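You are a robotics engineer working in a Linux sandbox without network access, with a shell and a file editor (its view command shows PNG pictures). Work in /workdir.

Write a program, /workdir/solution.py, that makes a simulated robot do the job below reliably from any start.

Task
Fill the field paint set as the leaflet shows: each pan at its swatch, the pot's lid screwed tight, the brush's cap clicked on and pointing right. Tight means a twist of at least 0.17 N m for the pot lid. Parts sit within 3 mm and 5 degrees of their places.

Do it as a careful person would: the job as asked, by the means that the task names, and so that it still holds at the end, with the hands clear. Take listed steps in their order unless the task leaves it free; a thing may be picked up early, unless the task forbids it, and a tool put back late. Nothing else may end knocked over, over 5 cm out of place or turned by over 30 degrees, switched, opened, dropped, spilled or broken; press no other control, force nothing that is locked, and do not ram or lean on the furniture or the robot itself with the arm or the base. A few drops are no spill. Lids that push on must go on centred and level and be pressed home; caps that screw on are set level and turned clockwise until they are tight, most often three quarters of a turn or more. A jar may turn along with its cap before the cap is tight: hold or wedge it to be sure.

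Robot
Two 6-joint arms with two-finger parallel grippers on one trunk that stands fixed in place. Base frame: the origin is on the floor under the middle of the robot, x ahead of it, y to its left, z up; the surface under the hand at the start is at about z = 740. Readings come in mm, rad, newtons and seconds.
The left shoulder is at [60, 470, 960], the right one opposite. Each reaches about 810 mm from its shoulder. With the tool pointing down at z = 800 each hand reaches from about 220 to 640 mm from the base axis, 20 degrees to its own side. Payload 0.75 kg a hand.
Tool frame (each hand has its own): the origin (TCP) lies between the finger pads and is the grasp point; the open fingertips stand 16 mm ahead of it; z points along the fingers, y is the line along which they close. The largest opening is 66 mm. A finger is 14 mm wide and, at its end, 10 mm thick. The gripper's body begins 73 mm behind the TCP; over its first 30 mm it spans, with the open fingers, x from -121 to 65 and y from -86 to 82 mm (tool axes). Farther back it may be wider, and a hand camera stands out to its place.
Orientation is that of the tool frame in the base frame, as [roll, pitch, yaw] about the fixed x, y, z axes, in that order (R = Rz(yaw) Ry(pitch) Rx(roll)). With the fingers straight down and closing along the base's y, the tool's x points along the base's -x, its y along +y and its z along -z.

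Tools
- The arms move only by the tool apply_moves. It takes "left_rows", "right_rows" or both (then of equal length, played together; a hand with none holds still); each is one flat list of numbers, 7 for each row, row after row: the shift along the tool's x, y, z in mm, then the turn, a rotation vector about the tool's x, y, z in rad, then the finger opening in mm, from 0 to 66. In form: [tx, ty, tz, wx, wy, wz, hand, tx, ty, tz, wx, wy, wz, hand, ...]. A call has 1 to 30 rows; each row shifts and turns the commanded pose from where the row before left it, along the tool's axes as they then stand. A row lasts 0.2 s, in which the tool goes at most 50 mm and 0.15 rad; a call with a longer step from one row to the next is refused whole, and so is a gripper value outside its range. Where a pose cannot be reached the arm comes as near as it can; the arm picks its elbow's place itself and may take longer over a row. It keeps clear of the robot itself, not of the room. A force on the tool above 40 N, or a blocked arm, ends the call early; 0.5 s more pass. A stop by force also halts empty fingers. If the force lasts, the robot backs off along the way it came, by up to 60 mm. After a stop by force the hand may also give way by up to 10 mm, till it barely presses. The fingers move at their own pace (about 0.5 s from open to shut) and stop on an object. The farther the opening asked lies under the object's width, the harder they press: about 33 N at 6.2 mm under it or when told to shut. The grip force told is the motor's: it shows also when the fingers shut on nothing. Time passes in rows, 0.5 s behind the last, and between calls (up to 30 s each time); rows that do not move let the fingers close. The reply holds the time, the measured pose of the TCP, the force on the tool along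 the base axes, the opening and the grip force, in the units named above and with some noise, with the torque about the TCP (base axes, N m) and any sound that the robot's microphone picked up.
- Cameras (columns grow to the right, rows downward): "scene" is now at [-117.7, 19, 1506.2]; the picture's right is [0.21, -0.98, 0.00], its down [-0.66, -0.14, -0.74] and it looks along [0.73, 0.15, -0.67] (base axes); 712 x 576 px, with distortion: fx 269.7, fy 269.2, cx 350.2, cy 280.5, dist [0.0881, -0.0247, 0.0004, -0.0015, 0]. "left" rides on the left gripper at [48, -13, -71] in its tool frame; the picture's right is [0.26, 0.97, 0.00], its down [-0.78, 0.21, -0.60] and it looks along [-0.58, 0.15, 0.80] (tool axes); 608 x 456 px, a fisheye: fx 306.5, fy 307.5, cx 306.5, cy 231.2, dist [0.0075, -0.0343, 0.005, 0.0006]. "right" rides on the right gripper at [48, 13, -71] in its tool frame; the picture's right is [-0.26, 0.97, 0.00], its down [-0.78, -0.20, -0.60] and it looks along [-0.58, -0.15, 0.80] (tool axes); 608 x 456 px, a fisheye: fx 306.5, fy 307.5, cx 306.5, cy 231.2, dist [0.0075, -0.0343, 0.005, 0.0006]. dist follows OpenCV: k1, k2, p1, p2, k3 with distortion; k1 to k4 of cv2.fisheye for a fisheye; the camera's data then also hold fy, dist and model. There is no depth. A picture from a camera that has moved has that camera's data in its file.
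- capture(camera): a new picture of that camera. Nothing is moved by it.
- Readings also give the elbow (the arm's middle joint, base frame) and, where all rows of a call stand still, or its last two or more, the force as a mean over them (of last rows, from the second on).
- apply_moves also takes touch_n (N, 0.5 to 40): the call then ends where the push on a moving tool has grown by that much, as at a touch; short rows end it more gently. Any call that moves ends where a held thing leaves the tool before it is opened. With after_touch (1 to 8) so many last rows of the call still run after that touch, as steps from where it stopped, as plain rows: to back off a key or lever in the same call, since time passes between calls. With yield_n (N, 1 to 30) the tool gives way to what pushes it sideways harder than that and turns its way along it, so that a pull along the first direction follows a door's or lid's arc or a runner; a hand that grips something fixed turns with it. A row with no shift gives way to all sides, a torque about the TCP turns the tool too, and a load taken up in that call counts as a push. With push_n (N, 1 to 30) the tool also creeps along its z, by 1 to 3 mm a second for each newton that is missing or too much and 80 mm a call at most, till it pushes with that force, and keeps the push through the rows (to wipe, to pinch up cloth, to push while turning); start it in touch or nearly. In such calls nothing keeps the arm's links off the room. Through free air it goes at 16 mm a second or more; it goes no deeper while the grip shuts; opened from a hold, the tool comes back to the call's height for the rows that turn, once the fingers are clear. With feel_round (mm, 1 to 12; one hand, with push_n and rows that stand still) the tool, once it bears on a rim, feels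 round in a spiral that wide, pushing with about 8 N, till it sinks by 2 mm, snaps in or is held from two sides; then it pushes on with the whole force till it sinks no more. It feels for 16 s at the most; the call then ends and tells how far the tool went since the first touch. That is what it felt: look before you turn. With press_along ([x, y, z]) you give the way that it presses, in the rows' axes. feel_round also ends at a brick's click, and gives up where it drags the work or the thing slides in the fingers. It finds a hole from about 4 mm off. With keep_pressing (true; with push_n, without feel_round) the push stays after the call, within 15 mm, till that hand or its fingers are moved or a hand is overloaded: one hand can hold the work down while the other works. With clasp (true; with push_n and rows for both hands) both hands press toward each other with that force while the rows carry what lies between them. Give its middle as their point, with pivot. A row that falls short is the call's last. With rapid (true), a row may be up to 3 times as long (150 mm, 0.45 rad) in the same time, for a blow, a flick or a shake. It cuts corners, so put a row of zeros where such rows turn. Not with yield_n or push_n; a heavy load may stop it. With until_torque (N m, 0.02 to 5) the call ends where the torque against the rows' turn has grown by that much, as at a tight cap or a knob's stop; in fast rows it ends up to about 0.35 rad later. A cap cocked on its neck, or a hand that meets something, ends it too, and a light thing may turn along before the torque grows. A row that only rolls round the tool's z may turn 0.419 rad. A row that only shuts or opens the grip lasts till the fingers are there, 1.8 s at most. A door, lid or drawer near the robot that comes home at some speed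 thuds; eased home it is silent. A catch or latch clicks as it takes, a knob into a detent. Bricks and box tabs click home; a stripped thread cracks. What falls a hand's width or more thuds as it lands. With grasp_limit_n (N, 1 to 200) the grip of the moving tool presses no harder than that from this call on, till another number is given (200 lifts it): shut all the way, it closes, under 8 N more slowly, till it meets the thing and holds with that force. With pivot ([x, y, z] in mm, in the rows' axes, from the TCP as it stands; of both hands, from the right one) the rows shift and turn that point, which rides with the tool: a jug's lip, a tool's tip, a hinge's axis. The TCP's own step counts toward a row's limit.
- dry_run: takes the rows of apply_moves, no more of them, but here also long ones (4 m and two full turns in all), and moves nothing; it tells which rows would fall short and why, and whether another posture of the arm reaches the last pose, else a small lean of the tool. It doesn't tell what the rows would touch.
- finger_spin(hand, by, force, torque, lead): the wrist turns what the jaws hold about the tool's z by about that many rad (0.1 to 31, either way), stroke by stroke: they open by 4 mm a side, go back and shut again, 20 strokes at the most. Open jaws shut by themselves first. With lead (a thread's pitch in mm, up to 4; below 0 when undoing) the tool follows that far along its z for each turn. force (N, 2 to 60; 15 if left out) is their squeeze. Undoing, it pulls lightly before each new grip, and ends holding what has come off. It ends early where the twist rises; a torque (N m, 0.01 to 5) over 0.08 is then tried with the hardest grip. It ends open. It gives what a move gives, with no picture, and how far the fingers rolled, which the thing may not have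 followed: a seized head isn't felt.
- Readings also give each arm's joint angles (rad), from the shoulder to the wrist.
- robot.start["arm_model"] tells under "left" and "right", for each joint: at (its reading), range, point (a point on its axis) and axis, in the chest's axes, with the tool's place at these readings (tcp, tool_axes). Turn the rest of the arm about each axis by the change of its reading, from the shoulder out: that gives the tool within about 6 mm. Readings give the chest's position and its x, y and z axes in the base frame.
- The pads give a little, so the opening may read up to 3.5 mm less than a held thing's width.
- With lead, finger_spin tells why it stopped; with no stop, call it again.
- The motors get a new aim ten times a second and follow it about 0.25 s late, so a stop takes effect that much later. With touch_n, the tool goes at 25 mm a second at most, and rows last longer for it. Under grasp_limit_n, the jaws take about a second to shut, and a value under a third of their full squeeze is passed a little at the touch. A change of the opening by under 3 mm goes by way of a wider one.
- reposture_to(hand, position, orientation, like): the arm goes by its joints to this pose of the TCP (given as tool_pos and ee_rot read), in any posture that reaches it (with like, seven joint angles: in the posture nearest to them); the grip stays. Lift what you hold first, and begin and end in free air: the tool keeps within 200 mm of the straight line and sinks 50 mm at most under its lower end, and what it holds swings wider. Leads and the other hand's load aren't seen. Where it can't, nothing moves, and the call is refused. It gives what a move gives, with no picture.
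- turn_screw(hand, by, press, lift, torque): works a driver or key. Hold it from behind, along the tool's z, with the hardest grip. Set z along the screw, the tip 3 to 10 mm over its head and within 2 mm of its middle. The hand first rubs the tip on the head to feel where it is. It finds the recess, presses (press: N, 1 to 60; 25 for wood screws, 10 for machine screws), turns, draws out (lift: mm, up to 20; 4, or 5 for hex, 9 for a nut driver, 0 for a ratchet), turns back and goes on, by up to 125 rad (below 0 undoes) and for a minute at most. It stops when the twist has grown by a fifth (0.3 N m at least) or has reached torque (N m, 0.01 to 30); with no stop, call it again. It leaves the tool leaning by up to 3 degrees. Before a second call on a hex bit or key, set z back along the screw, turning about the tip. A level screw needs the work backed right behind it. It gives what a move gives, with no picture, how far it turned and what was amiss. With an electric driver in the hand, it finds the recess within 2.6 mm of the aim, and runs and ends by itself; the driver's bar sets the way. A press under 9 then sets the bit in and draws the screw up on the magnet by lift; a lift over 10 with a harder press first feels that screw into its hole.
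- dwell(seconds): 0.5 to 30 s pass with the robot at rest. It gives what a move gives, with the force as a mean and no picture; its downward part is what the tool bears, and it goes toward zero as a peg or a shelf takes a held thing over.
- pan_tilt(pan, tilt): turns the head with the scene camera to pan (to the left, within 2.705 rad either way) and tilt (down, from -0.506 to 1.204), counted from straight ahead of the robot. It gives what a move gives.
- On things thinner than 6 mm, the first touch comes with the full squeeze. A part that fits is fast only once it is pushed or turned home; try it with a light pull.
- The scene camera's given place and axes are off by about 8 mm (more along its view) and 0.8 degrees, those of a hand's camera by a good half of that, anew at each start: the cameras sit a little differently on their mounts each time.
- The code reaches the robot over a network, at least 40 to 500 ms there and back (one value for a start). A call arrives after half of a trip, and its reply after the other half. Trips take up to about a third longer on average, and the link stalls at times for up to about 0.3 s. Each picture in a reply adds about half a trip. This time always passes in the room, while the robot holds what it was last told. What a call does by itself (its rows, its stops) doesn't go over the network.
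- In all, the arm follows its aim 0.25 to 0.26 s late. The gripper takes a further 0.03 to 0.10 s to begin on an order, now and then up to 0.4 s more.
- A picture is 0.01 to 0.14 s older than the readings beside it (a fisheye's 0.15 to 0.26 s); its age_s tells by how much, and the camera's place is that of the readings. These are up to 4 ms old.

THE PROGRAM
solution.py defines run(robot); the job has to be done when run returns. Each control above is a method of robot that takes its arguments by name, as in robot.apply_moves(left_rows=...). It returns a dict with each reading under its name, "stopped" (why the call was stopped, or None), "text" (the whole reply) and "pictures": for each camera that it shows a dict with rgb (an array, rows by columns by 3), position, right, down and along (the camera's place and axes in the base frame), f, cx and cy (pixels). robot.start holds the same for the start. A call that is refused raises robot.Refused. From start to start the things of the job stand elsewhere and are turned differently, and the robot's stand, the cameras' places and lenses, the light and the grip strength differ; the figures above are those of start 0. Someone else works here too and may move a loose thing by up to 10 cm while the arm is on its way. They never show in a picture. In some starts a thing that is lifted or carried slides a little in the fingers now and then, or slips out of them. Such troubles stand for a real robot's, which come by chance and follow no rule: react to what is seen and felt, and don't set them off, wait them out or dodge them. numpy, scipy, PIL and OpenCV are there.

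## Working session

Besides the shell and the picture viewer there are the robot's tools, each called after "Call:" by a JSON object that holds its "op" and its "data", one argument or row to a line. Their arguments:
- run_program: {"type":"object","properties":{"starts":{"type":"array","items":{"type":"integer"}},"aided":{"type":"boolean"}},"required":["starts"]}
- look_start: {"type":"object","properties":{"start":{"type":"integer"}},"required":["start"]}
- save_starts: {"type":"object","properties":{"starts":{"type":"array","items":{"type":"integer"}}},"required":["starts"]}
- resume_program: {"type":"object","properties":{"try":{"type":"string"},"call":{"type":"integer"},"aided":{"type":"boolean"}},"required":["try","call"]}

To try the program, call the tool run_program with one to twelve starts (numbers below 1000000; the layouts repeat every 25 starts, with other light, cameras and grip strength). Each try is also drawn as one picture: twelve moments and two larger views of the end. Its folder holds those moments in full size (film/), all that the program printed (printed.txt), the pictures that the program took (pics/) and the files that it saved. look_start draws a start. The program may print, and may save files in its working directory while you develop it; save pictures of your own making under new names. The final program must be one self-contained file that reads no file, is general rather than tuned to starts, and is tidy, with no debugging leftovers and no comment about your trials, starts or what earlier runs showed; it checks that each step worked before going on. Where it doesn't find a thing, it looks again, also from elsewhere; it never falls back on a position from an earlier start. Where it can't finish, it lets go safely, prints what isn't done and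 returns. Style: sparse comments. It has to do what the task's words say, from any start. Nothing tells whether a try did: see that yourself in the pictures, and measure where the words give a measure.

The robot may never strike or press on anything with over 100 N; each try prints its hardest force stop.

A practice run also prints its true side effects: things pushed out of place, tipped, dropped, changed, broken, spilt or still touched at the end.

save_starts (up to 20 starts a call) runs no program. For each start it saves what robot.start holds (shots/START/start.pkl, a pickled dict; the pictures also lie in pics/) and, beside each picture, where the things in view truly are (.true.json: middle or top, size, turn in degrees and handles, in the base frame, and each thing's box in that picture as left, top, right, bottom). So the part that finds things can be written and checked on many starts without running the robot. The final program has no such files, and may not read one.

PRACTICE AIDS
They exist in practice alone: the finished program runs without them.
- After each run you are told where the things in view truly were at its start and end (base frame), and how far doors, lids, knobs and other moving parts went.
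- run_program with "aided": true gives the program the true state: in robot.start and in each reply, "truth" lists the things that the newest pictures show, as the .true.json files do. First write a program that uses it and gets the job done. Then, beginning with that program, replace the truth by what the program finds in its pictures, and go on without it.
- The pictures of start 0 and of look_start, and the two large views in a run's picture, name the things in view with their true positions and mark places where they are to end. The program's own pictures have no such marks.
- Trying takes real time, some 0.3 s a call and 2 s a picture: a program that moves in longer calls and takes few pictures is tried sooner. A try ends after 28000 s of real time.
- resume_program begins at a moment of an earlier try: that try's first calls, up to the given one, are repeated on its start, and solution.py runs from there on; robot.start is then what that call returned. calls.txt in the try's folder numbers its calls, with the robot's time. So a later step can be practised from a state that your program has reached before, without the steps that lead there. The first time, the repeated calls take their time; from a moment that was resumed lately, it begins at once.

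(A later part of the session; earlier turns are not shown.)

```bash
cd /workdir/dev; cat src/e_*.py
```

```text
# ---------------------------------------------------------------- the loose things

PIXEL = 1.5
SKEWS = (-26 * DEG, -13 * DEG, 13 * DEG, 26 * DEG)
WAYS = np.array([(-1.0, 1), (-1, -1), (1, 1), (1, -1)])


def level_picture(view, z):
    """The picture as a plan at height z: its logarithm, where it is free, and each pixel's place."""
    spans = [np.arange(max(low, at - 240), min(high, at + 240), PIXEL) for (low, high), at in zip(FIELD, view.eye)]
    places = np.stack(np.meshgrid(*spans, [z]), -1)[:, :, 0]
    if min(places.shape[:2]) < 80:
        return None
    pixels = view.project(places)
    free = view.covers(places) & (sample(view.free, pixels, cv2.INTER_NEAREST) > 0)
    return (np.log(sample(view.colours, pixels) + 8), free, places) if free.sum() > 1000 else None


def ridges(plan):
    return np.minimum(cv2.morphologyEx(plan[..., 2], cv2.MORPH_TOPHAT, np.ones((5, 5))), 0.2)


def colours_at(view, pose, **spans):
    """Hue, saturation and value of the picture on a grid of a thing's points."""
    colours = sample(view.colours, view.project(carry(pose, grid_of(**spans)[:, :3])))
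    return cv2.cvtColor(colours[None] / 255, cv2.COLOR_RGB2HSV)[0].T


def oblongs(view, mask, size):
    """Level poses for the mask's blobs that are about as large as the top of a box."""
    for _, blob in blobs(mask & (view.free > 0), 25):
        border = max(cv2.findContours(blob.astype(np.uint8), cv2.RETR_EXTERNAL, cv2.CHAIN_APPROX_NONE)[0], key=len)
        points = view.on_level(border[:, 0], MAT_Z + size[2])[:, :2].astype(np.float32)
        centre, sides, angle = cv2.minAreaRect(points)
        shares = np.sort(sides) / size[:2]
        if 0.6 < shares.min() and shares.max() < 1.27 and cv2.contourArea(points) > 0.65 * np.prod(sides):
            yield flat(*centre, MAT_Z + size[2] / 2, (angle + 90 * (sides[0] > sides[1])) * DEG)


class Thing:
    """A part of the set, with its looks, the ways to hold it and its place in the base.

    period is the turn about z that leaves it the same, or 0 if any does; bite is how far above
    its bottom the fingertips end; headings are those from which the jaws can take it.
    """
    period = likeness = np.pi
    faint, least, clarity, flat_top, bite, rise, let_go = 4.0, 0.72, 0.7, True, 8.5, 3.3, 6.0
    floors, tilts = (MAT_Z, TABLE_Z, BASE_Z - DEPTH, BASE_Z), [(0, 0)]
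    headings, leans = np.arange(4) * np.pi / 2, np.array([-16, -8, 0, 8, 16, 24, 31, 38, 45]) * DEG
    skews, marks, fastening, give = (), (), None, 4.5
    leeway = 0.7, 0.7, 0.7, 0.015, 0.015, 0.03

    def __init__(self):
        self.pose = self.held = self.last_seen = self.trouble = None
        self.placed, self.fast, self.seen_from, self.share, self.turned = False, False, np.inf, 1.0, np.eye(4)
        self.misses = {'left': 0, 'right': 0}
        if self.name in HOLLOWS:
            self.seat = flat(*HOLLOWS[self.name][:2], self.size[2] / 2 - DEPTH)
            self.room = np.array(HOLLOWS[self.name][2:])

    @property
    def done(self):
        return self.placed and (self.fast or not self.fastening)

    @property
    def solid(self):
        return corners(self.size)

    @cached_property
    def hull(self):
        """Points all over its bounding box."""
        spans = zip('xyz', self.solid.min(0), self.solid.max(0))
        return grid_of(**{axis: np.linspace(low, high, 2 + int((high - low) / 20)) for axis, low, high in spans})[:, :3]

    @property
    def box(self):
        low, high = self.solid.min(0), self.solid.max(0)
        return self.pose @ frame((low + high) / 2), high - low, not self.period

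    @property
    def turns(self):
        return np.array([flat(0, 0, 0, yaw) for yaw in np.arange(0, 6.2, self.period or np.pi / 8)])

    def grips(self):
        """Hand poses in the thing's frame; those askew are for what lies far off."""
        angles = list(product(self.headings, self.leans))
        angles += [(heading + skew, lean)
                   for heading, skew, lean in product(self.headings, self.skews, self.leans[-3:])]
        return np.array([flat(0, 0, 0, heading) @ self.grip(lean) for heading, lean in angles])

    def grip(self, lean):
        return frame((3 * np.tan(lean), 0, self.bite - self.size[2] / 2 + 7 * abs(np.sin(lean))), pointing(0, lean))

    def widths(self, grips):
        return np.where(np.abs(grips[..., 0, 1]) > 0.7, *self.size[:2])

    def spans(self, grips):
        return self.widths(grips) + 25 * self.skew(grips)

    def skew(self, grips):
        return np.abs(grips[..., :2, 1]).min(-1) * bool(self.skews)

    def squared(self, held):
        """Its pose in the hand once the jaws have centred it and turned it to face them."""
        if not self.period:
            held = held @ flat(0, 0, 0, np.arctan2(-held[1, 0], held[1, 1]))
        jaw = held[1, :3]
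        face = np.sign(jaw) * (np.abs(jaw) == np.abs(jaw).max())
        return frame(held[:3, 3] * (1, 0, 1), held[:3, :3] @ turn(np.cross(face, jaw)))

    def update(self, fit, view):
        """Takes a new pose, turned as much like the old one as the thing's shape allows."""
        pose, self.share = fit.pose, fit.share
        if self.pose is not None:
            back = yaw_of(inv(pose) @ self.pose)
            pose = pose @ flat(0, 0, 0, back - wrap(back, self.likeness) if self.period else back)
        self.pose, self.last_seen, self.seen_from = pose, pose[:3, 3], norm(view.eye - pose[:3, 3])

    def lose(self):
        self.pose, self.held, self.placed, self.fast, self.seen_from = None, None, False, False, np.inf

    def corner(self, way):
        return np.r_[(way if self.period else unit(way)) * self.size[:2] / 2, -self.size[2] / 2]

    def tipped(self, way, inset, depth):
        """Its pose in the base, tipped so that a bottom corner leads into the hollow, inset from the walls."""
        lead = self.corner(way)[:2] * 2 / self.size[:2]
        slope = lead * self.rise / self.size[:2]
        rotation = turn((-slope[1], slope[0], 0))
        place = np.r_[self.seat[:2, 3] + lead * (self.room / 2 - inset), -depth]
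        return frame(place - rotation @ self.corner(way), rotation)

    def ways(self, scene):
        return WAYS

    def arrival(self, way):
        return self.tipped(way, 0.5, 3.5)

    def waiting(self, way):
        """Its pose in the base while the hand's camera looks for the base."""
        return raised(self.arrival(way), 24)

    def stations(self, way):
        return [self.arrival(way)]

    def outcomes(self):
        """The poses it may have come to rest in, counted from its place: in it, on top, or with one side on the rim."""
        yield np.eye(4)
        yield from (frame((*2 * way, DEPTH)) for way in WAYS)
        for way in np.vstack([np.eye(3)[:2], -np.eye(3)[:2]]):
            length = self.size @ abs(way)
            low = -way * length / 2 - UP * self.size[2] / 2
            rotation = turn(np.cross(way, UP) * np.arcsin(DEPTH / (length - 1.5)))
            yield frame(low + 2 * way - rotation @ low, rotation)

    def fits_in(self, off):
        """Whether a pose, counted from its place, is near enough."""
        rise = np.ptp(carry(off, corners(self.size * (1, 1, 0)))[:, 2])
        return norm(off[:3, 3]) < 2.5 and rise < 2.7

    def fit_in_hand(self, view, held):
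        """Its fit at a pose in the hand, or nearby if it has plainly slid between the pads."""
        best = still = self.fit(view, view.hand @ held, (0.15, 0.15, 0.15, 0.004, 0.004, 0.004), (9, 6, 4, 3, 2, 2))
        jaw = np.abs(held[1, :3])
        for slide in ((0, 0, 0), (4, 0, 0), (-4, 0, 0), (0, 0, 4), (0, 0, -4), (4, 0, 6), (-4, 0, 6)):
            if best.share > 0.82:
                break
            fit = self.fit(view, view.hand @ shifted(held, slide), np.r_[2 - 1.5 * jaw, 0.02 + 0.06 * jaw],
                           (10, 7, 4, 3, 2, 2))
            best = max(best, fit, key=lambda f: f.quality + 0.12 * (f is still))
        return best

    def meets(self, scene):
        """The things that the hand may come close to as this one goes in."""
        return [self]

    def awkwardness(self, grips):
        return (np.maximum(0, slant(grips) - 0.35) / 0.12) ** 2 + (self.skew(grips) / 0.07) ** 2

    def fit(self, view, guess, spread, reaches):
        paint_in_hand = isinstance(self, Pan) and self.held is not None
        return Fit(view, self.edges, guess, spread, reaches, view.lit if paint_in_hand else None, faint=self.faint)

    def looks_right(self, view, pose):
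        return not self.is_another(view, pose)

    def is_another(self, view, pose):
        """Whether what lies at this pose is plainly something else with the same outline."""
        return False

    def guesses(self, view, base):
        """Where a plan of the picture is most like the thing's pattern."""
        level = level_picture(view, MAT_Z + self.size[2] - 2)
        if level is None:
            return
        plan, free, places = level
        feature = self.feature(plan).astype(np.float32)
        weight = cv2.blur(free.astype(np.float32), (41, 41)) + 1e-6
        feature = cv2.GaussianBlur(np.where(free, feature, cv2.blur(feature * free, (41, 41)) / weight), (0, 0), 1)
        half = int(norm(self.size[:2]) / 2 / PIXEL) + 7
        x, y = np.meshgrid(*[np.arange(-half, half + 1) * PIXEL] * 2)
        yaws = np.arange(0, np.pi if self.period else 0.01, 5 / self.size.max())
        patterns = [self.pattern(x * np.cos(yaw) + y * np.sin(yaw), y * np.cos(yaw) - x * np.sin(yaw)) for yaw in yaws]
        scores = np.array([cv2.filter2D(feature, -1, pattern.astype(np.float32)) for pattern in patterns])
        best = scores.max(0) * free
        least = 0.5 * best.max()
        for _ in range(4):
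            row, column = np.unravel_index(best.argmax(), best.shape)
            guess = flat(*places[row, column, :2], MAT_Z + self.size[2] / 2, yaws[scores[:, row, column].argmax()])
            if best[row, column] > least and self.looks_right(view, guess):
                yield from [guess, guess @ flat(0, 0, 0, np.pi)][:1 + (self.period > np.pi)]
            cv2.circle(best, (int(column), int(row)), 12, 0, -1)

    def settle(self, view, guess, base, likely):
        """The best fit near a guess: level, preferably on the floor nearest a likely height, or else aslant."""
        top = np.array([0, 0, self.size[2] / 2 * self.flat_top])
        pixel = view.project(carry(guess, top))

        def resting(floor, tilt=(0, 0)):
            rotation = turn(UP * yaw_of(guess)) @ turn((*tilt, 0))
            return frame(view.on_level(pixel, floor + self.size[2] / 2 + top[2]) - rotation @ top, rotation)

        floors = [floor for floor in self.floors if (floor > MAT_Z + 10) == on_base(base, resting(floor))] or [MAT_Z]
        floors.sort(key=lambda floor: abs(floor - likely))
        fits = [self.fit(view, resting(floor), (5, 5, 1.2, 0.008, 0.008, 0.15), (7, 5, 3, 2, 2)) for floor in floors]
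        vague = (norm(view.eye - guess[:3, 3]) / 450) ** 2
        level = max(fits, key=lambda fit: fit.quality + vague * (fit is fits[0]))
        if not 0.25 < level.quality < 0.85:
            return level
        fits = [self.fit(view, resting(np.mean(floors[:2]) + 2, tilt), (5, 5, 4, 0.1, 0.1, 0.15), (8, 5, 4, 3, 2, 2))
                for tilt in self.tilts]
        favour = max(0.12, vague * self.accepts(view, level))
        return max([level] + fits, key=lambda fit: fit.quality + favour * (fit is level))

    def accepts(self, view, fit):
        place = fit.pose[:3, 3]
        return (fit.share > self.least and fit.share * fit.seen > self.least - 0.1
                and TABLE_Z - 5 < place[2] < BASE_Z + 50
                and view.covers(place) and self.looks_right(view, fit.pose))

    def find(self, view, base):
        """The fit of the thing wherever this picture shows it, or None."""
        fits = [self.settle(view, guess, base, self.floors[0]) for guess in self.guesses(view, base)]
        return max((fit for fit in fits if self.accepts(view, fit)),
                   key=lambda fit: fit.quality * fit.seen, default=None)


def contrast(inside, around):
    """A pattern that sums to the difference between two regions."""
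    around = around & ~inside
    return inside / inside.sum() - around / around.sum()


class Pan(Thing):
    size = np.array([19.0, 30.0, 13.0])
    faint, clarity, skews = 12.0, 0.87, SKEWS

    def __init__(self, colour):
        self.name, self.colour = f'{colour} pan', colour
        lack = 1.1 - cv2.cvtColor(np.float32([[(HUES[colour], 0.85, 0.85)]]), cv2.COLOR_HSV2RGB)[0, 0]
        self.marks = rectangle(0, 0, 6.5, 17.05, 28.05, lack / lack.sum(), step=1.5)
        super().__init__()

    def ways(self, scene):
        """Toward a filled neighbour, so that the raised side hangs over an empty slot."""
        after = scene.pans[scene.pans.index(self) + 1:][:1]
        return WAYS[2:] if after and after[0].placed else WAYS[:2]

    def awkwardness(self, grips):
        return super().awkwardness(grips) + 4 * (self.widths(grips) < 25)

    def edges(self, eye):
        return self.marks

    def is_another(self, view, pose):
        """Another paint, or an empty hollow, which lacks the white rim."""
        hue, saturation, _ = colours_at(view, pose, x=(-4, 0, 4), y=(-9, -3, 3, 9), z=[6.5])
        nearest = np.abs(wrap(hue[:, None] - list(HUES.values()), 360)).argmin(1)
        rims = view.project(carry(pose, [self.marks[:, :3] * (1 + out / 17, 1 + out / 28, 1) for out in (1, 2.5)]))
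        white = np.percentile(sample(view.colours, rims).min(2).max(0), 65) / 255 / view.brightness
        return white < 0.45 or np.mean((nearest != list(HUES).index(self.colour)) & (saturation > 0.5)) > 0.6

    def fit_in_hand(self, view, held):
        """Blur makes the paint look smaller and so farther off: the distance counts only after a plain slide."""
        fit = super().fit_in_hand(view, held)
        ray, back = unit(fit.pose[:3, 3] - view.eye), (view.hand @ held - fit.pose)[:3, 3]
        if norm(np.cross(ray, back)) < 2.2:
            fit.pose = shifted(fit.pose, ray * (back @ ray))
        return fit

    def guesses(self, view, base):
        for guess in oblongs(view, view.paints[self.colour], self.size):
            below = view.on_level(view.project(carry(guess, (0, 0, 6.5))), BASE_Z)
            if norm(carry(base, SWATCHES) - below, axis=1).min() > 7:
                yield guess


class Eraser(Thing):
    name, size = 'eraser', np.array([24.0, 35.8, 14.0])
    clarity, skews, rise = 0.63, SKEWS, 4.0
    tilts = [(0.42, 0), (-0.42, 0), (0, 0.42), (0, -0.42)]

    def edges(self, eye):
        top = rectangle(0, 0, 6.1, *(self.size[:2] - 0.2), DARKER, step=2, trim=2.5)
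        near = (np.cross(top[:, 3:6], UP) * unit(eye - top[:, :3])).sum(1) > 0.08
        return np.vstack([outline(corners(self.size - 4), eye, 2), top[near]])

    def guesses(self, view, base):
        """Grey patches that are smooth within an edge."""
        smooth = np.log(cv2.GaussianBlur(view.colours, (0, 0), 1.0) + 8)
        slope = norm([cv2.Sobel(smooth, -1, *order, scale=1 / 8) for order in ((1, 0), (0, 1))], axis=(0, 3))
        grey, found = np.ptp(smooth, axis=-1) < 0.4, []
        for limit in (0.012, 0.018, 0.027, 0.04, 0.06):
            for guess in oblongs(view, grey & (slope < limit), self.size):
                if view.covers(guess[:3, 3]) and all(apart(guess, other) > 3 for other in found):
                    found.append(guess)
        return found

    def looks_right(self, view, pose):
        _, saturation, value = colours_at(view, pose, x=(-6, 0, 6), y=(-11, -4, 4, 11), z=[7])
        colours = [np.log(sample(view.image, view.project(carry(pose, ring(0, 0, 7, radius)[:, :3]))) + 8)
                   for radius in (7, 30)]
        blueness = [np.median(colour[:, 2] - colour[:, 1]) for colour in colours]
        return np.median(saturation) < 0.28 and value.std() < 0.07 * value.mean() and blueness[0] > blueness[1] + 0.035


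class Plate(Thing):
    name, size = 'mixing plate', np.array([85.0, 48.0, 14.0])
    tilts = [(0.15, 0), (-0.15, 0), (0, 0.15), (0, -0.15)]
    headings, skews, rise = (0, np.pi), SKEWS[1:3], 4.0
    marks = np.vstack([rectangle(0, 0, 7, 79.1, 42.3, BRIGHTER, trim=5)]
                      + [line((x + 1.4 * side, -21 * side, 3.9), (x + 1.4 * side, 21 * side, 3.9), DARKER, trim=3)
                         for x in (-14, 14) for side in (1, -1)])
    shell = (corners((76.5, 39.5, 0))[::2, None] + drum((5.7, 3), (-5.7, 2.1))[::3]).reshape(-1, 3)
    feature = staticmethod(ridges)

    def edges(self, eye):
        return np.vstack([self.marks, outline(self.shell, eye, 1.3, step=3)])

    def grips(self):
        """Where its sides are blocked, the fingers go into the outer wells and take it by the two ribs."""
        ribs = [flat(0, 0, -3.5, heading * DEG) @ self.grip(lean)
                for heading, lean in product((90, -90), self.leans[:-2])]
        return np.vstack([super().grips(), ribs])

    def widths(self, grips):
        return np.where(np.abs(grips[..., 0, 1]) > 0.7, 30.8, self.size[1])

    def awkwardness(self, grips):
        return super().awkwardness(grips) + 8 * (self.widths(grips) < 40)

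    @staticmethod
    def pattern(x, y):
        whole = (abs(x) < 44) & (abs(y) < 25.5)
        return contrast(whole & ((abs(x) > 38) | (abs(y) > 19.5) | (abs(abs(x) - 14) < 3)), whole)


class Pot(Thing):
    name, size, period = 'pot', np.array([42.0, 42.0, 40.0]), 0
    least, bite, rise, give, headings = 0.66, 18.0, 4.5, 6.5, np.arange(16) * np.pi / 8
    mouth = ring(0, 0, 20, 16.45, BRIGHTER)
    solid = drum((-20, 21), (8, 21), (20, 18.4))
    shell = drum((-18.6, 19.6), (7.6, 19.6), (18.6, 16.95))
    feature = staticmethod(ridges)

    def edges(self, eye):
        return np.vstack([self.mouth, outline(self.shell, eye, 1.4, step=2.5)])

    @staticmethod
    def pattern(x, y):
        return contrast(abs(np.hypot(x, y) - 17.5) < 2.5, np.hypot(x, y) < 24)


class Lid(Thing):
    name, size, period, faint = 'lid', np.array([44.5, 44.5, 12.0]), 0, 5.0
    bite, clarity, headings, fastening = 4.0, 0.62, Pot.headings, 'screwed on'
    floors = Thing.floors + (BASE_Z + 29,)
    seat, leeway = flat(*HOLLOWS['pot'][:2], 31), (1, 1, 1, 0.02, 0.02, 0.04)
    solid = drum((-6, 22.25), (3.5, 22.25), (6, 19.75))

    def ways(self, scene):
        return WAYS[:1]

    def arrival(self, way):
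        return raised(self.seat, 5)

    def outcomes(self):
        return [frame(UP * height) for height in (0, 2.5, 5)]

    def fits_in(self, off):
        return -2 < off[2, 3] < 7.5 and norm(off[:2, 3]) < 3 and tilt_of(off) < 5 * DEG

    def meets(self, scene):
        return [self, scene.pot]

    def awkwardness(self, grips):
        return (slant(grips) / 0.04) ** 2

    def edges(self, eye):
        return outline(self.solid, eye, 0, (1, 0, -0.6))

    @staticmethod
    def feature(plan):
        return -plan.max(-1)

    @staticmethod
    def pattern(x, y):
        return contrast(np.hypot(x, y) < 21, np.hypot(x, y) < 31)

    def looks_right(self, view, pose):
        _, saturation, value = colours_at(view, pose, x=(-11, 0, 11), y=(-11, 0, 11), z=[6])
        return np.median(saturation) < 0.4 and value.max() < 0.55 * view.brightness and value.std() < 0.03


class ShutPot(Thing):
    """The pot with the lid run down on it; it is held by the lid."""
    name, size, period, faint, clarity = 'pot', Pot.size, 0, Lid.faint, Lid.clarity
    bite, rise, headings, leans, fastening = 34.0, Pot.rise, Pot.headings, [0], 'screwed tight'
    lid, top = Lid(), frame((0, 0, 16))
    solid = np.vstack([Pot.solid, carry(top, Lid.solid)])
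    feature, pattern = staticmethod(Lid.feature), staticmethod(Lid.pattern)

    def grip(self, lean):
        return self.top @ self.lid.grip(lean)

    def widths(self, grips):
        return self.lid.widths(grips)

    def edges(self, eye):
        lid = self.lid.edges(eye - self.top[:3, 3]) + np.r_[self.top[:3, 3], np.zeros(6)]
        body = outline(np.vstack([Pot.shell, 0.94 * self.solid]), eye, 1.4)
        return lid if self.held is None else np.vstack([lid, body[body[:, 2] < 5]])

    def looks_right(self, view, pose):
        return self.lid.looks_right(view, pose @ self.top)


class Rod(Thing):
    period, flat_top = 2 * np.pi, False
    floors = (MAT_Z + 8, MAT_Z, TABLE_Z, BASE_Z - DEPTH, BASE_Z)
    let_go, leeway = 4.0, (2, 0.4, 0.25, 0.02, 0.02, 0.02)
    turns = np.array([frame(rotation=turn((roll * DEG, 0, 0))) for roll in (0, -8, 8, -16, 16)])

    def grips(self):
        return np.array([frame((x, 0, 6.5 * abs(np.sin(lean)) - 3), pointing(heading, lean))
                         for x, heading, lean in product(self.holds, (0, np.pi), self.leans)])

    def ways(self, scene):
        return WAYS[:1]

    @staticmethod
    def tube_edges(solid, eye, change):
        """The ends count thrice, as they tell how far off it is."""
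        edges = outline(solid, eye, 0, change, step=1.8)
        return np.repeat(edges, 1 + 2 * (np.abs(edges[:, 3]) < 0.7), 0)


class Brush(Rod):
    """Its pose is that of the handle's middle, with x toward the bristles."""
    name, size, likeness, clarity = 'brush', np.array([70.0, 12.0, 12.0]), 2 * np.pi, 0.6
    seat, holds, tint = flat(GROOVE_END + 35, GROOVE_Y, 6 - DEPTH), (0, 7, 13), (0.5, 0, -0.5)
    handle = drum((-35, 4.1), (-33.3, 5.7), (34.4, 5.7), (35, 5.1), axis=0)
    head = drum((36, 4), (48, 4), (62, 2.75), (68, 2.75), (81, 0.8), axis=0)
    solid = np.vstack([handle, head])

    def arrival(self, way):
        return shifted(self.seat, (4, 0, 7))

    def outcomes(self):
        return [frame((x, 0, 0)) for x in np.arange(-5, 11, 2.5)]

    def fits_in(self, off):
        return -3.5 < off[0, 3] < 9 and abs(off[1, 3]) < 2.2 and off[2, 3] < 1.5 and tilt_of(off) < 5 * DEG

    def edges(self, eye):
        handle, head = self.tube_edges(self.handle, eye, self.tint), outline(self.head, eye)
        behind_head = (handle[:, 0] > 34) & (eye[0] > 45)
        return np.vstack([handle[~behind_head], head[(head[:, 0] > 42) & (head[:, 0] < 70)]])

    @staticmethod
    def head_contrast(view, pose):
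        """How far the strip where the head should be stands out from both its sides; middling if it is hidden."""
        pixels = view.project(carry(pose, grid_of(x=range(40, 68, 3), y=(-8, -2, 0, 2, 8))[:, :3]))
        shades = np.log(sample(view.image, pixels) + 8).reshape(5, -1, 3)
        free = sample(view.free, pixels, cv2.INTER_NEAREST).reshape(5, -1).all(0)
        steps = np.minimum(*(norm(shades[1:4] - side, axis=2) for side in shades[::4])).max(0)
        return np.median(steps[free]) if free.sum() > 2 else 0.33

    def settle(self, view, guess, base, likely):
        fit = super().settle(view, guess, base, likely)
        back = fit.pose @ flat(0, 0, 0, np.pi)
        if self.head_contrast(view, back) > self.head_contrast(view, fit.pose):
            return super().settle(view, back, base, likely)
        return fit

    @staticmethod
    def feature(plan):
        return np.clip(plan[..., 2] - plan[..., 0], 0.15, 0.5)

    @staticmethod
    def pattern(x, y):
        return contrast((abs(x) < 35) & (abs(y) < 5.5), (abs(x) < 41) & (abs(y) < 12))

    def looks_right(self, view, pose):
        hue, saturation, _ = colours_at(view, pose, x=range(-30, 31, 5), y=(-3, 0, 3))
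        return ((abs(hue - 220) < 35) & (saturation > 0.15)).reshape(3, -1).any(0).mean() > 0.8


class Cap(Rod):
    """Its x runs from the mouth to the shut end."""
    name, size = 'cap', np.array([54.0, 12.0, 12.0])
    seat, holds, fastening = shifted(Brush.seat, (62, 0, 0)), (0, 20), 'clicked on'
    mouth, slide = np.array([-27.0, 0, 0]), (56, 56, 50, 42, 34, 26)
    tint, clarity, mouth_seen = (-0.35, 0, 0.65), 0.45, False
    solid = drum((-27.05, 5.62), (25, 5.62), (26.4, 4.9), (27.05, 3.4), axis=0)

    def dipped(self, gap):
        """Its pose in the base, gap short of its place, with the mouth in the groove and the shut end raised."""
        return self.seat @ frame(self.mouth + (gap, 0, -0.5), turn((0, -5 * DEG, 0))) @ frame(-self.mouth)

    def stations(self, way):
        return [self.dipped(self.slide[0]), self.dipped(self.slide[-1]), self.waiting(way)]

    def waiting(self, way):
        return shifted(self.seat, (-40, 0, 45))

    def outcomes(self):
        return [frame((x, 0, 0)) for x in range(0, 37, 3)]

    def fits_in(self, off):
        return -3 < off[0, 3] < 38 and norm(off[1:3, 3]) < 3 and tilt_of(off) < 6 * DEG

    def meets(self, scene):
        return [self, scene.brush]

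    def lose(self):
        super().lose()
        self.mouth_seen = False

    def shows_mouth(self, view, end):
        """Whether the end at +1 or -1 along x is dark and uneven, as the opening is."""
        face = colours_at(view, self.pose, x=[27 * end], y=np.linspace(-3, 3, 9), z=np.linspace(-2.5, 2.5, 9))[2]
        tube = colours_at(view, self.pose, x=range(-20, 21, 5), y=(-4, -2, 0, 2, 4), z=[4])[2]
        dark, bright = np.percentile(face, (10, 90))
        say('mouth', float(dark ** 2 / bright / np.median(tube)))  #dev
        return dark ** 2 < 0.37 * bright * np.median(tube)

    def edges(self, eye):
        return self.tube_edges(self.solid, eye, self.tint)

    @staticmethod
    def feature(plan):
        return np.clip(plan[..., 1] - plan[..., 2], 0.5, 1.0)

    @staticmethod
    def pattern(x, y):
        return contrast((abs(x) < 26) & (abs(y) < 5.5), (abs(x) < 33) & (abs(y) < 12))

    def looks_right(self, view, pose):
        hue, saturation, _ = colours_at(view, pose, x=range(-21, 22, 3), y=(-3, 0, 3))
        return ((abs(hue - 45) < 15) & (saturation > 0.45)).reshape(3, -1).any(0).mean() > 0.8


class CappedBrush(Brush):
    """The brush with its cap clicked on."""
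    top = frame((62, 0, 0))
    solid = np.vstack([Brush.handle, carry(top, Cap.solid)])

    def arrival(self, way):
        return shifted(self.seat, (2, 0, 7))

    def edges(self, eye):
        edges = self.tube_edges(self.solid, eye, Brush.tint)
        edges[edges[:, 0] > 35, 6:] = Cap.tint
        return edges
```

```bash
cd /workdir/dev; cat src/f_*.py
```

```text
# ---------------------------------------------------------------- what stands where, and what is in reach

PLAY = 9.0
HOVER = 40.0
HOPELESS = 90.0
# The robot's own stand, and how far the arms' controller keeps the hands from it.
STAND, STAND_MARGIN = (frame((0, 0, 402)), np.array([320, 600, 804]), False), 26.0
FINGER_POINTS = np.array([(x, side * y, -back) for back, side in product((0, 4, 9, 15, 22, 30, 40, 52, 66), (1, -1))
                          for x in (-max(7, 2.3 + 0.35 * back), 0, 7 + 0.22 * back)
                          for y in (0, max(10, 2 + 0.42 * back))])
FINGER_SIDES = np.array([(0, side / 2, 0) for _, side, _ in product(range(9), (1, -1), range(6))])
BODY_POINTS = np.vstack([grid_of(x=(-27, 25), y=np.linspace(-86, 86, 7), z=(-86, -120)),
                         grid_of(x=(45, 68), y=(-26, 0, 26), z=(-85, -105)),
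                         grid_of(x=(-123, -92, -62), y=(-28, 28), z=(-109, -155))])[:, :3]


def hand_points(hands, openings):
    """Points all over the hand, for each of its poses and openings."""
    jaws = FINGER_POINTS + FINGER_SIDES * np.broadcast_to(openings, len(hands))[:, None, None]
    points = np.concatenate([jaws, np.broadcast_to(BODY_POINTS, (len(hands), *BODY_POINTS.shape))], 1)
    return points @ hands[:, :3, :3].transpose(0, 2, 1) + hands[:, None, :3, 3]


def gaps(points, box):
    """How far points lie outside a box or an upright cylinder."""
    pose, size, is_round = box
    local = np.abs(carry(inv(pose), points))
    out = local - size / 2
    if is_round:
        out = np.stack([norm(local[..., :2], axis=-1) - size[0] / 2, out[..., 2]], -1)
    return norm(np.maximum(out, 0), axis=-1) + np.minimum(out.max(-1), 0)


class Scene:
    """What is known of the table, and the choice of grips and places that follows from it."""

    def __init__(self, arms):
        self.arms = arms
        self.pans = [Pan(colour) for colour in HUES]
        self.eraser, self.plate = Eraser(), Plate()
        self.pot, self.lid, self.brush, self.cap = Pot(), Lid(), Brush(), Cap()
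        self.things = self.pans + [self.eraser, self.plate, self.pot, self.lid, self.brush, self.cap]
        self.base = self.mat = None
        self.fixtures, self.shunned = [], []

    def standing(self, *ignored):
        return [thing for thing in self.things
                if thing.pose is not None and thing.held is None and thing not in ignored]

    def boxes(self, *ignored):
        base = [] if self.base is None else [(raised(self.base, -9), BASE_SIZE, False)]
        return base + self.fixtures + [thing.box for thing in self.standing(*ignored)]

    def covered(self, thing, pose):
        """Whether a pose for the eraser lies in the plate, whose wells look like it."""
        return thing is self.eraser and self.plate in self.standing() and gaps(pose[:3, 3], self.plate.box) < 4

    def join(self, part, whole):
        """From here on a part and its lid or cap are one thing, which stands in its place."""
        whole.pose, whole.last_seen, whole.placed = self.base @ whole.seat, part.last_seen, True
        at = self.things.index(part)
        self.things[at:at + 2] = [whole]
        return whole

    def move_base(self, pose):
        for thing in self.standing():
            if thing.placed:
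                thing.pose = pose @ inv(self.base) @ thing.pose
        self.base = pose

    def note_furniture(self):
        """The mat lies at least under what stands level on it, the rests under the rods, the leaflet behind all."""
        level = [thing for thing in self.standing(self.plate, self.eraser)
                 if thing.box[0][2, 3] - thing.size[2] / 2 > MAT_Z - 4]
        points = np.vstack([carry(self.base, corners(BASE_SIZE))] + [carry(thing.pose, thing.solid) for thing in level])
        self.mat = cv2.convexHull(points[:, :2].astype(np.float32))
        foot = max([points[:, 0].max()]
                   + [carry(thing.pose, thing.solid)[:, 0].max() - 15 for thing in self.standing()]) + 35
        leaflet = frame((foot, self.base[1, 3], TABLE_Z), turn((0, 12 * DEG, 0))) @ frame((50, 0, 160))
        self.fixtures.append((leaflet, np.array([100, 560, 320]), False))
        for rod, places in ((self.brush, (-26, 26)), (self.cap, (-21, 21))):
            if rod.pose is not None:
                self.fixtures += [(rod.pose @ frame((x, 0, -7)), np.array([6, 23, 14]), False) for x in places]

    def clearances(self, points, ignored=(), floor=MAT_Z):
        """For each set of points, its distance from each obstacle."""
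        return np.stack([points[..., 2].min(-1) - floor, gaps(points, STAND).min(-1) - STAND_MARGIN]
                        + [gaps(points, box).min(-1) for box in self.boxes(*ignored)], -1)

    def effort(self, arm, hands, openings, ignored=(), floor=MAT_Z, margin=16):
        """A cost for each of these poses: it grows near the arm's limits, near things, and where a step has failed."""
        cost = np.full(len(hands), np.inf)
        above = frame(UP * HOVER) @ hands
        stretch = np.maximum(arm.chain.stretch(hands), arm.chain.stretch(above))
        near = np.flatnonzero(stretch < arm.chain.reach - margin)
        if len(near):
            q = arm.postures(hands[near])
            q[np.isnan(arm.postures(above[near]))] = np.nan
            points = hand_points(hands[near], np.broadcast_to(openings, len(hands))[near])
            clear = self.clearances(points, ignored, floor)
            cost[near] = ((np.maximum(0, stretch[near] - arm.chain.reach + 45) / 15) ** 2 + (q[:, 5] / 2.2) ** 4
                          + (np.maximum(0, 0.7 - q[:, 4]) / 0.2) ** 2 + (slant(hands[near]) / 0.4) ** 2
                          + (10 * np.exp(-clear / 1.8) + 30 * np.maximum(0, -clear)).sum(-1))
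        for pose in self.shunned:
            near = norm(hands[:, :2, 3] - pose[:2, 3], axis=1) < 30
            cost += 4 * near * (norm(rotvec(inv(pose) @ hands), axis=1) < 0.4)
        return np.nan_to_num(cost, nan=np.inf, posinf=np.inf)

    def grips(self, thing):
        """A thing's grips; on the base they are level, and so shallow that the fingertips stay above it."""
        grips = thing.grips()
        if not on_base(self.base, thing.pose):
            return grips
        hands = flat(*thing.pose[:3, 3], yaw_of(thing.pose)) @ grips
        hands[:, 2, 3] += np.clip(-gaps(hand_points(hands, thing.spans(grips) + PLAY), self.boxes()[0]).min(-1), 0, 3)
        return inv(thing.pose) @ hands

    def taking(self, arm, thing, pose, grips):
        floor = min(MAT_Z, carry(pose, thing.solid)[:, 2].min()) - 2
        effort = self.effort(arm, pose @ grips, thing.spans(grips) + PLAY, [thing], floor)
        return effort + (thing.skew(grips) / 0.12) ** 2

    def seating(self, arm, thing, grips, from_here=False):
        """For each grip, the least cost of putting the thing in its place, and that place's turn and way."""
        choices = list(product(thing.turns, thing.ways(self)))
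        stations = np.array([[self.base @ pose @ spin @ grips for pose in thing.stations(way)]
                             for spin, way in choices])
        openings = np.tile(thing.widths(grips) + thing.let_go, len(choices))
        costs = np.max([self.effort(arm, np.vstack(hands), openings, thing.meets(self), margin=9 if from_here else 20)
                        for hands in stations.swapaxes(0, 1)], 0)
        if from_here:
            costs += 2 * arm.detour(np.vstack([self.base @ thing.waiting(way) @ spin @ grips for spin, way in choices]))
        else:
            costs += 6 * thing.misses[arm.side]
        costs = costs.reshape(len(choices), -1) + thing.awkwardness(grips)
        return costs.min(0), [choices[i] for i in costs.argmin(0)]

    def spare_places(self, thing):
        """Free spots on the mat."""
        low, high = self.mat.min((0, 1)), self.mat.max((0, 1))
        spots = grid_of(x=np.arange(low[0], high[0], 24), y=np.arange(low[1], high[1], 24),
                        z=[MAT_Z + thing.size[2] / 2])[:, :3]
        radius = norm(thing.solid[:, :2], axis=1).max()
        inside = np.array([cv2.pointPolygonTest(self.mat, spot[:2], True) for spot in spots]) > min(radius, 20) - 5
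        free = self.clearances(spots[:, None], [thing], 0).min(-1) > min(radius, 48) + 7
        return spots[inside & free]

    def stopover(self, thing, first, grips, costs, second):
        """The best place for one arm to set a thing down and another to take it from: cost, first grip and place."""
        others = thing.grips()
        seat = self.seating(second, thing, others)[0]
        others, seat = others[np.argsort(seat)[:14]], np.sort(seat)[:14]
        spots = self.spare_places(thing)
        far = sum(np.maximum(0, norm((spots - arm.chain.shoulder)[:, :2], axis=1) - 500) ** 2
                  for arm in (first, second))
        best = np.inf, None, None
        for spot in spots[np.argsort(far + norm(spots - self.base[:3, 3], axis=1))[:5]]:
            for yaw in np.arange(0, thing.period or 0.1, np.pi / 8):
                rest = flat(*spot, yaw)
                if self.clearances(carry(rest, thing.hull)[None], [thing], 0).min() < 6:
                    continue
                onward = (self.taking(second, thing, rest, others) + seat).min()
                if onward + costs.min() < best[0]:
                    turned = np.vstack(thing.turns[:, None] @ grips)
                    there = self.taking(first, thing, rest, turned).reshape(-1, len(grips))
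                    cost = there.min(0) + costs
                    if cost.min() + onward < best[0]:
                        i = cost.argmin()
                        best = cost[i] + onward, grips[i], rest @ thing.turns[there[:, i].argmin()]
        return best

    def plan(self, thing):
        """The cost, arm and grip of taking a thing, and where to set it down first if one move will not do."""
        grips = self.grips(thing)
        take = {arm: self.taking(arm, thing, thing.pose, grips) + arm.detour(raised(thing.pose, HOVER) @ grips)
                for arm in self.arms}
        seat = {arm: self.seating(arm, thing, grips)[0] for arm in self.arms}
        best = min(((costs.min(), arm, grips[costs.argmin()], None)
                    for arm in self.arms for costs in [take[arm] + seat[arm]]),
                   key=lambda option: option[0])
        for first, second in product(self.arms, repeat=2):
            bother = 7 + 2 * (first is not second)
            if take[first].min() + seat[second].min() + bother < min(best[0], HOPELESS):
                few = np.argsort(take[first])[:14]
                cost, grip, rest = self.stopover(thing, first, grips[few], take[first][few], second)
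                if cost + bother < best[0]:
                    best = cost + bother, first, grip, rest
        return best
```

```bash
cd /workdir/dev; sed -n 1,380p src/g_*.py
```

```text
# ---------------------------------------------------------------- the job

SPOTS = grid_of(x=range(240, 661, 30), y=range(-420, 481, 30), z=[MAT_Z + 10])[:, :3]
MIDDLE = np.array([400.0, 0, MAT_Z])
# Swing, lean and roll in degrees, and distance, of the views from which an arm is calibrated.
SURVEY = [(0, 0, 0, 260), (50, 10, 10, 210), (-50, 15, -10, 210), (0, 25, 0, 170), (20, -5, -15, 190)]
INSET = 2.2
SQUEEZE = 14.0
TIGHT = 0.215
SIDE_GRIP = frame((14, 0, -6), pointing(0, np.pi / 2))
STANDOFF = frame((0, 0, -100))


class Job:
    def __init__(self, robot):
        self.arms = [Arm(robot, side) for side in ('left', 'right')]
        self.scene = Scene(self.arms)
        self.sightings, self.searches, self.goal = [], -1, None

    # moving

    def move(self, arm, *poses, **options):
        self.goal = poses[-1]
        arm.go(*poses, **options)
        if arm.stopped:
            raise Trouble(f'the {arm.side} arm was stopped: {arm.stopped}')
        if arm.load and not arm.holding:
            raise Trouble(f'the {arm.load.name} slipped from the hand')

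    def way_to(self, arm, goal):
        """Up, across at the least height at which hand and load are clear, and down."""
        start, best = arm.pose, (-np.inf, [])
        for height in max(start[2, 3], goal[2, 3]) + np.arange(0, 121, 15):
            up, over = (raised(pose, height - pose[2, 3]) for pose in (start, goal))
            q = arm.postures(up)[0] if height > start[2, 3] + 1 else arm.q + arm.offset
            if np.isnan(q).any() or not arm.reaches(over):
                continue
            hands = arm.chain.pose(arm.path(q, over, 12))
            points = [hand_points(hands, max(arm.width, arm.opening))]
            if arm.load:
                points.append(np.array([carry(hand @ arm.load.held, arm.load.hull) for hand in hands]))
            clear = min(12, self.scene.clearances(np.hstack(points).reshape(-1, 3)).min())
            if clear > best[0] + 1:
                best = clear, [pose for pose, end in ((up, start), (over, goal)) if pose[2, 3] > end[2, 3] + 4]
            if clear == 12:
                break
        return best[1] + [goal]

    def travel(self, arm, goal, alone=True):
        if alone:
            self.park(self.other(arm))
        self.move(arm, *self.way_to(arm, goal), pace=24 if arm.load else 36, rest=2)

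    def other(self, arm):
        return self.arms[arm is self.arms[0]]

    def park(self, arm):
        if not alike(arm.pose, arm.home, 40, 0.3):
            self.move(arm, *self.way_to(arm, arm.home), rest=0)

    def aim(self, arm, pose, sideways, upward=3.0):
        """Comes down to a pose, and again if it is missed by more than is allowed."""
        for attempt in range(5):
            self.move(arm, *[raised(pose, 6)] * (attempt > 0), pose, pace=8)
            miss = (arm.pose[:3, 3] - pose[:3, 3]) / (1 + 0.1 * attempt)
            say('    aim', arm.pose[:3, 3] - pose[:3, 3], rotvec(arm.pose @ inv(pose)) / DEG)  #dev
            if norm(miss[:2]) < sideways and abs(miss[2]) < upward:
                break

    # looking

    def look(self, arm):
        view = arm.look()
        if arm.load:
            self.see_load(view)
        return view

    def lookouts(self, arms, near, earlier=()):
        """Views of the table, outward from a point, till all of it has been shown."""
        self.searches += 1
        swing, spots, last = (0, 40 * DEG, -40 * DEG)[self.searches % 3], SPOTS, None
        for view in earlier:
            spots = spots[~view.shows(spots)]
        while len(spots):
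            gain = (norm(spots[:, None] - spots, axis=2) < 100).sum(1)
            worth = np.array([np.log(gain) - norm(spots - near, axis=1) / 150 + 0.7 * (arm is last)
                              - np.maximum(0, -spots[:, 1] * arm.outward / 40) for arm in arms])
            which, best = np.unravel_index(worth.argmax(), worth.shape)
            if gain.max() < 5:
                return
            last, spot = arms[which], spots[best]
            spots = spots[norm(spots - spot, axis=1) > 45]
            pose = last.viewpoint(spot, 230, swing)
            if pose is not None:
                self.travel(last, pose)
                view = self.look(last)
                spots = spots[~view.shows(spots)] if len(spots) else spots
                yield view

    def calibrate(self, arm, album):
        """Learns how the arm and its camera truly stand from several views of the base, which go into the album."""
        views = []
        for swing, lean, roll, distance in SURVEY:
            point = self.scene.base[:3, 3] + (0, 20 * arm.outward, 0)
            pose = arm.viewpoint(point, distance, swing * arm.outward * DEG, lean * DEG, roll * arm.outward * DEG)
            if pose is not None:
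                self.travel(arm, pose)
                views.append(arm.look())
        if len(views) < 3 or not arm.find_fingers(views):
            return False
        album += views
        fits = [(view, find_base(view, self.scene.base)) for view in (arm.view(v.picture, v.q, v.width) for v in views)]
        fresh = [(arm, view.q, inv(view.pose) @ fit.pose) for view, fit in fits if fit]
        self.sightings += fresh
        if len(fresh) < 3:
            return False
        calibrate(self.arms, self.sightings)
        say('calib', len(fresh), arm.offset / DEG)  #dev
        self.scene.base = arm.chain.pose(fresh[-1][1] + arm.offset) @ arm.mount @ fresh[-1][2]
        return True

    def set_up(self):
        scene, views = self.scene, []
        for arm in self.arms:
            for _ in range(3):
                if scene.base is None:
                    self.seek_base([arm])
                if self.calibrate(arm, views):
                    break
                scene.base = None
            else:
                raise Trouble(f'the {arm.side} arm could not be calibrated')
        views = [view.arm.view(view.picture, view.q, view.width) for view in views]
        for view in chain(views, self.lookouts(self.arms, MIDDLE, views)):
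            self.notice(view, [thing for thing in scene.things if thing.seen_from > 220])
            say('missing', [t.name for t in scene.things if t.pose is None])  #dev
            if all(thing.pose is not None for thing in scene.things):
                break
        scene.note_furniture()

    def see_base(self, view):
        scene = self.scene
        guess = None if scene.base is None else flat(*scene.base[:2, 3], BASE_Z, yaw_of(scene.base))
        fit = find_base(view, guess, [thing for thing in scene.standing() if thing.placed])
        if fit:
            say('    base', fit.pose[:3, 3], yaw_of(fit.pose) / DEG, tilt_of(fit.pose) / DEG, float(fit.share), fit.support)  #dev
            scene.move_base(fit.pose)
        return fit is not None

    def seek_base(self, arms):
        near = MIDDLE if self.scene.base is None else self.scene.base[:3, 3]
        if not any(self.see_base(view) for view in self.lookouts(arms, near)):
            raise Trouble('the base was not found')

    def notice(self, view, things):
        """Looks for loose things; a nearer sighting, or a plain one elsewhere, replaces the last."""
        scene = self.scene
        for thing in sorted(things, key=lambda thing: thing is scene.eraser):
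            fit = None if thing.placed else thing.find(view, scene.base)
            if fit and not scene.covered(thing, fit.pose):
                elsewhere = thing.pose is not None and apart(fit.pose, thing.pose) > 25
                nearer = norm(view.eye - fit.pose[:3, 3]) < thing.seen_from
                if fit.share > min(0.9, thing.share) if elsewhere else nearer:
                    thing.update(fit, view)
        if scene.eraser in scene.standing() and scene.covered(scene.eraser, scene.eraser.pose):
            scene.eraser.lose()

    def spot(self, view, thing):
        """Finds a thing where it was, or else anywhere in the picture."""
        fit = thing.settle(view, thing.pose, self.scene.base, thing.pose[2, 3] - thing.size[2] / 2)
        say('    spot', thing.name, fit.pose[:3, 3], yaw_of(fit.pose) / DEG, tilt_of(fit.pose) / DEG, float(fit.share), float(fit.seen))  #dev
        stayed = fit.share > 0.85 and fit.seen > 0.7 and alike(fit.pose, thing.pose, 8, np.pi)
        if thing.accepts(view, fit) or stayed and not thing.is_another(view, fit.pose):
            thing.update(fit, view)
        else:
            thing.lose()
            self.notice(view, [thing])

    def seek(self, thing):
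        say('  seek', thing.name)  #dev
        for view in self.lookouts(self.arms, MIDDLE if thing.last_seen is None else thing.last_seen):
            self.see_base(view)
            self.notice(view, [thing])
            if thing.pose is not None:
                return
        raise Trouble(f'the {thing.name} was not found')

    def see_load(self, view, *guesses):
        """Finds how the hand holds its load, and blanks the load out of the view."""
        thing = view.arm.load
        fit = max((thing.fit_in_hand(view, held) for held in guesses or [thing.held]), key=lambda fit: fit.quality)
        step = inv(view.hand) @ fit.pose @ inv(thing.held)  #dev
        say('    held', step[:3, 3], rotvec(step) / DEG, float(fit.share), float(fit.seen), view.call)  #dev
        note('held', name=thing.name, pose=fit.pose, prior=view.hand @ thing.held)  #dev
        if fit.share < 0.55:
            raise Trouble(f'the {thing.name} was not made out in the hand')
        thing.held = inv(view.hand) @ fit.pose
        view.free = view.without([carry(fit.pose, thing.solid)], 4)

    def sits(self, view, thing):
        """Whether the picture shows the thing in its place."""
        seat = self.scene.base @ thing.seat
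        fits = [thing.fit(view, seat @ outcome, thing.leeway, (5, 4, 3, 2, 2)) for outcome in thing.outcomes()]
        fit = max(fits, key=lambda fit: fit.quality + 0.04 * thing.fits_in(inv(seat) @ fit.pose))
        off = inv(seat) @ fit.pose
        say('  sits', thing.name, off[:3, 3], rotvec(off) / DEG, float(fit.share), float(fit.seen), view.call)  #dev
        note('sits', name=thing.name, pose=fit.pose, prior=seat)  #dev
        thing.pose, thing.last_seen = fit.pose, fit.pose[:3, 3]
        clear = fit.share > thing.clarity and fit.seen > 0.4
        thing.placed = clear and thing.fits_in(off) and not thing.is_another(view, fit.pose)
        return thing.placed

    # handling

    def hover_over(self, thing):
        """Brings a hand over a thing, till a look from there changes nothing in the plan."""
        scene, looked = self.scene, None
        for _ in range(6):
            if thing.pose is None:
                self.seek(thing)
            if thing is scene.cap and not thing.mouth_seen:
                self.find_mouth()
            cost, arm, grip, rest = scene.plan(thing)
            if cost > HOPELESS:
                thing.lose()
                raise Trouble(f'no way was found to bring the {thing.name} to its place')
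            say('  plan', thing.name, arm.side, cost, 'lean', slant(grip) / DEG, 'skew', thing.skew(grip), rest if rest is None else rest[:2, 3])  #dev
            hover = raised(thing.pose @ grip, HOVER)
            if arm is looked and alike(arm.pose, hover, 14, 0.17):
                return arm, grip, rest
            arm.opening = OPEN
            self.travel(arm, hover)
            view = arm.look()
            if on_base(scene.base, thing.pose):
                self.see_base(view)
            self.spot(view, thing)
            self.notice(view, [other for other in scene.pans if other is not thing])
            looked = None if thing.pose is None else arm
        raise Trouble(f'the {thing.name} was not seen at rest')

    def take(self, arm, thing, grip):
        goal, width = thing.pose @ grip, thing.widths(grip)
        arm.opening = min(OPEN, thing.spans(grip) + PLAY)
        self.move(arm, raised(goal, thing.size[2] - thing.bite + 8), pace=14, rest=0)
        self.move(arm, goal, pace=6, touching=True)
        if arm.pose[2, 3] < goal[2, 3] + 5 and (apart(arm.pose, goal) > 2 or abs(arm.pose[2, 3] - goal[2, 3]) > 1.3):
            self.move(arm, raised(goal, 6), pace=8, rest=0)
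            self.aim(arm, goal, 2, 1.3)
        say('    at grip', (inv(goal) @ arm.pose)[:3, 3], arm.pose[2, 3] - goal[2, 3], arm.force)  #dev
        if arm.pose[2, 3] > goal[2, 3] + 3:
            raise Trouble(f'the fingers did not get down beside the {thing.name}')
        arm.grip(width - SQUEEZE)
        say('    width', arm.width, float(width))  #dev
        if not width - thing.give < arm.width < thing.spans(grip) + 2:
            raise Trouble(f'the fingers did not close on the {thing.name}')
        found = inv(arm.pose) @ thing.pose
        arm.load, thing.held, thing.placed = thing, thing.squared(found), False
        if thing is self.scene.cap and in_groove(self.scene.base, thing.pose):
            self.move(arm, shifted(arm.pose, self.scene.base[:3, :3] @ (32, 0, 1)), pace=4, touching=True)
        self.move(arm, raised(arm.pose, 25), pace=12, rest=2)
        self.see_load(arm.look(), thing.held, *[found] * int(thing.skew(grip) > 0.1))

    def release(self, arm):
        """Opens the fingers a little, lifts them clear and opens them wide."""
        thing, arm.load = arm.load, None
        opening = thing.widths(inv(thing.held)) + thing.let_go
        thing.pose, thing.held = arm.pose @ thing.held, None
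        arm.grip(max(opening, arm.width + thing.let_go))
        self.move(arm, raised(arm.pose, thing.size[2] - thing.bite + 8), pace=10, rest=0)
        arm.opening = OPEN
        self.move(arm, raised(arm.pose, 20), rest=2)

    def set_down(self, arm, rest=None):
        thing = arm.load
        grip = inv(thing.held)
        if rest is None or self.scene.taking(arm, thing, rest, grip[None])[0] > 30:
            rest = min((self.scene.stopover(thing, arm, grip[None], np.zeros(1), second)
                        for second in self.arms), key=lambda o: o[0])[2]
        if rest is None:
            rest = thing.pose
        say('  set down', thing.name, rest[:3, 3], yaw_of(rest) / DEG)  #dev
        self.travel(arm, raised(rest @ grip, HOVER))
        self.move(arm, raised(rest @ grip, 3), pace=10)
        self.move(arm, raised(rest @ grip, -0.5), pace=3, touching=True)
        self.release(arm)
        thing.pose = rest
        self.spot(arm.look(), thing)

    def line_up(self, arm):
        """Brings the load over its place, till a look from there changes nothing. Gives its way in, or None."""
        scene, thing, looked = self.scene, arm.load, False
        for _ in range(5):
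            costs, choices = scene.seating(arm, thing, inv(thing.held)[None], from_here=True)
            if costs[0] > HOPELESS / 2:
                break
            thing.turned, way = choices[0]
            hover = self.hand_for(thing, thing.waiting(way))
            if looked and alike(arm.pose, hover, 10, 0.15):
                return way
            self.travel(arm, hover)
            looked = self.see_base(self.look(arm))
            if not looked:
                self.seek_base([arm])
        return None

    def hand_for(self, thing, pose):
        """The hand's pose that gives its load this pose in the base."""
        return self.scene.base @ pose @ thing.turned @ inv(thing.held)

    def load_pose(self, arm):
        return inv(self.scene.base) @ arm.pose @ arm.load.held @ inv(arm.load.turned)

    def headroom(self, hand, opening):
        """How far the hand's lowest point is above the base's top."""
        return carry(inv(self.scene.base), hand_points(hand[None], opening)[0])[:, 2].min()

    def insert(self, arm, way):
        """Dips a corner of the load into its hollow, slides that against the walls and lets go."""
        thing = arm.load
        self.aim(arm, self.hand_for(thing, thing.tipped(way, INSET, -2)), 1.5)
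        home, inward = carry(thing.tipped(way, 0, DEPTH), thing.corner(way)), np.r_[way, -1]

        def goal(pose, beyond):
            hand = self.hand_for(thing, pose)
            hand = raised(hand, max(0, 1 - self.headroom(hand, arm.width)))
            return shifted(hand, self.scene.base[:3, :3] @ (beyond * inward))

        def dip(pose, beyond, pace):
            """Presses on beyond a pose. Gives what the corner then lacks toward the two walls and the floor."""
            self.move(arm, goal(pose, beyond), pace=pace, touching=True)
            say('    dip', (home - carry(self.load_pose(arm), thing.corner(way))) * inward, arm.force, self.headroom(arm.pose, arm.width))  #dev
            return (home - carry(self.load_pose(arm), thing.corner(way))) * inward

        for press in (0, 2):
            if dip(thing.tipped(way, INSET, 3.5), UP * press, 3)[2] < 2.6:
                break
        slid = thing.tipped(way, 0, 4.3)
        # A shoulder that turns back against its friction would lift the corner out.
        for deeper in (0, 1.5, 3):
            beyond = np.array([1.2, 1.2, press / 2 + deeper])
            if not arm.raises_shoulder(goal(slid, beyond)):
                break
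        say('    deeper', deeper)  #dev
        for _ in range(3):
            lack = dip(slid, beyond, 1.5)
            more = np.clip(lack + (0.4, 0.4, -np.clip(lack[:2].max(), 1.2, 2.2)), 0, (2, 2, 1.5))
            if more.max() < 0.3:
                break
            beyond += more
        if (lack < (1.7, 1.7, 2.8)).all():
            self.release(arm)
        else:
            self.move(arm, raised(arm.pose, 15), pace=10)

    def lay(self, arm, way):
        """Lets the brush roll into its groove from just above it."""
        thing = arm.load
        hand = self.hand_for(thing, thing.arrival(way))
        lowest = self.headroom(hand, arm.width)
        self.aim(arm, raised(hand, 3 - lowest), 1.2)
        self.move(arm, raised(hand, 0.5 - lowest), pace=2, touching=True)
        say('    lay', self.load_pose(arm)[:3, 3], rotvec(self.load_pose(arm)) / DEG)  #dev
        self.release(arm)

    def cover(self, arm, way):
        """Sets the lid level on the pot's neck; where it bears on the rim it is drawn to the middle."""
        lid = arm.load
        on_neck = lid.arrival(way)
        self.aim(arm, self.hand_for(lid, raised(on_neck, 7)), 1.0, 2.0)
        shift = np.array([0, 0, 0.5])
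        for _ in range(4):
            self.move(arm, self.hand_for(lid, shifted(on_neck, shift)), pace=2, touching=True)
            miss = self.load_pose(arm)[:3, 3] - on_neck[:3, 3]
            say('    cover', miss, arm.force, self.tru(arm, 'pot'))  #dev
            if miss[2] < 2.3:
                self.release(arm)
                return
            shift[:2] -= 1.5 * unit(miss[:2])
```

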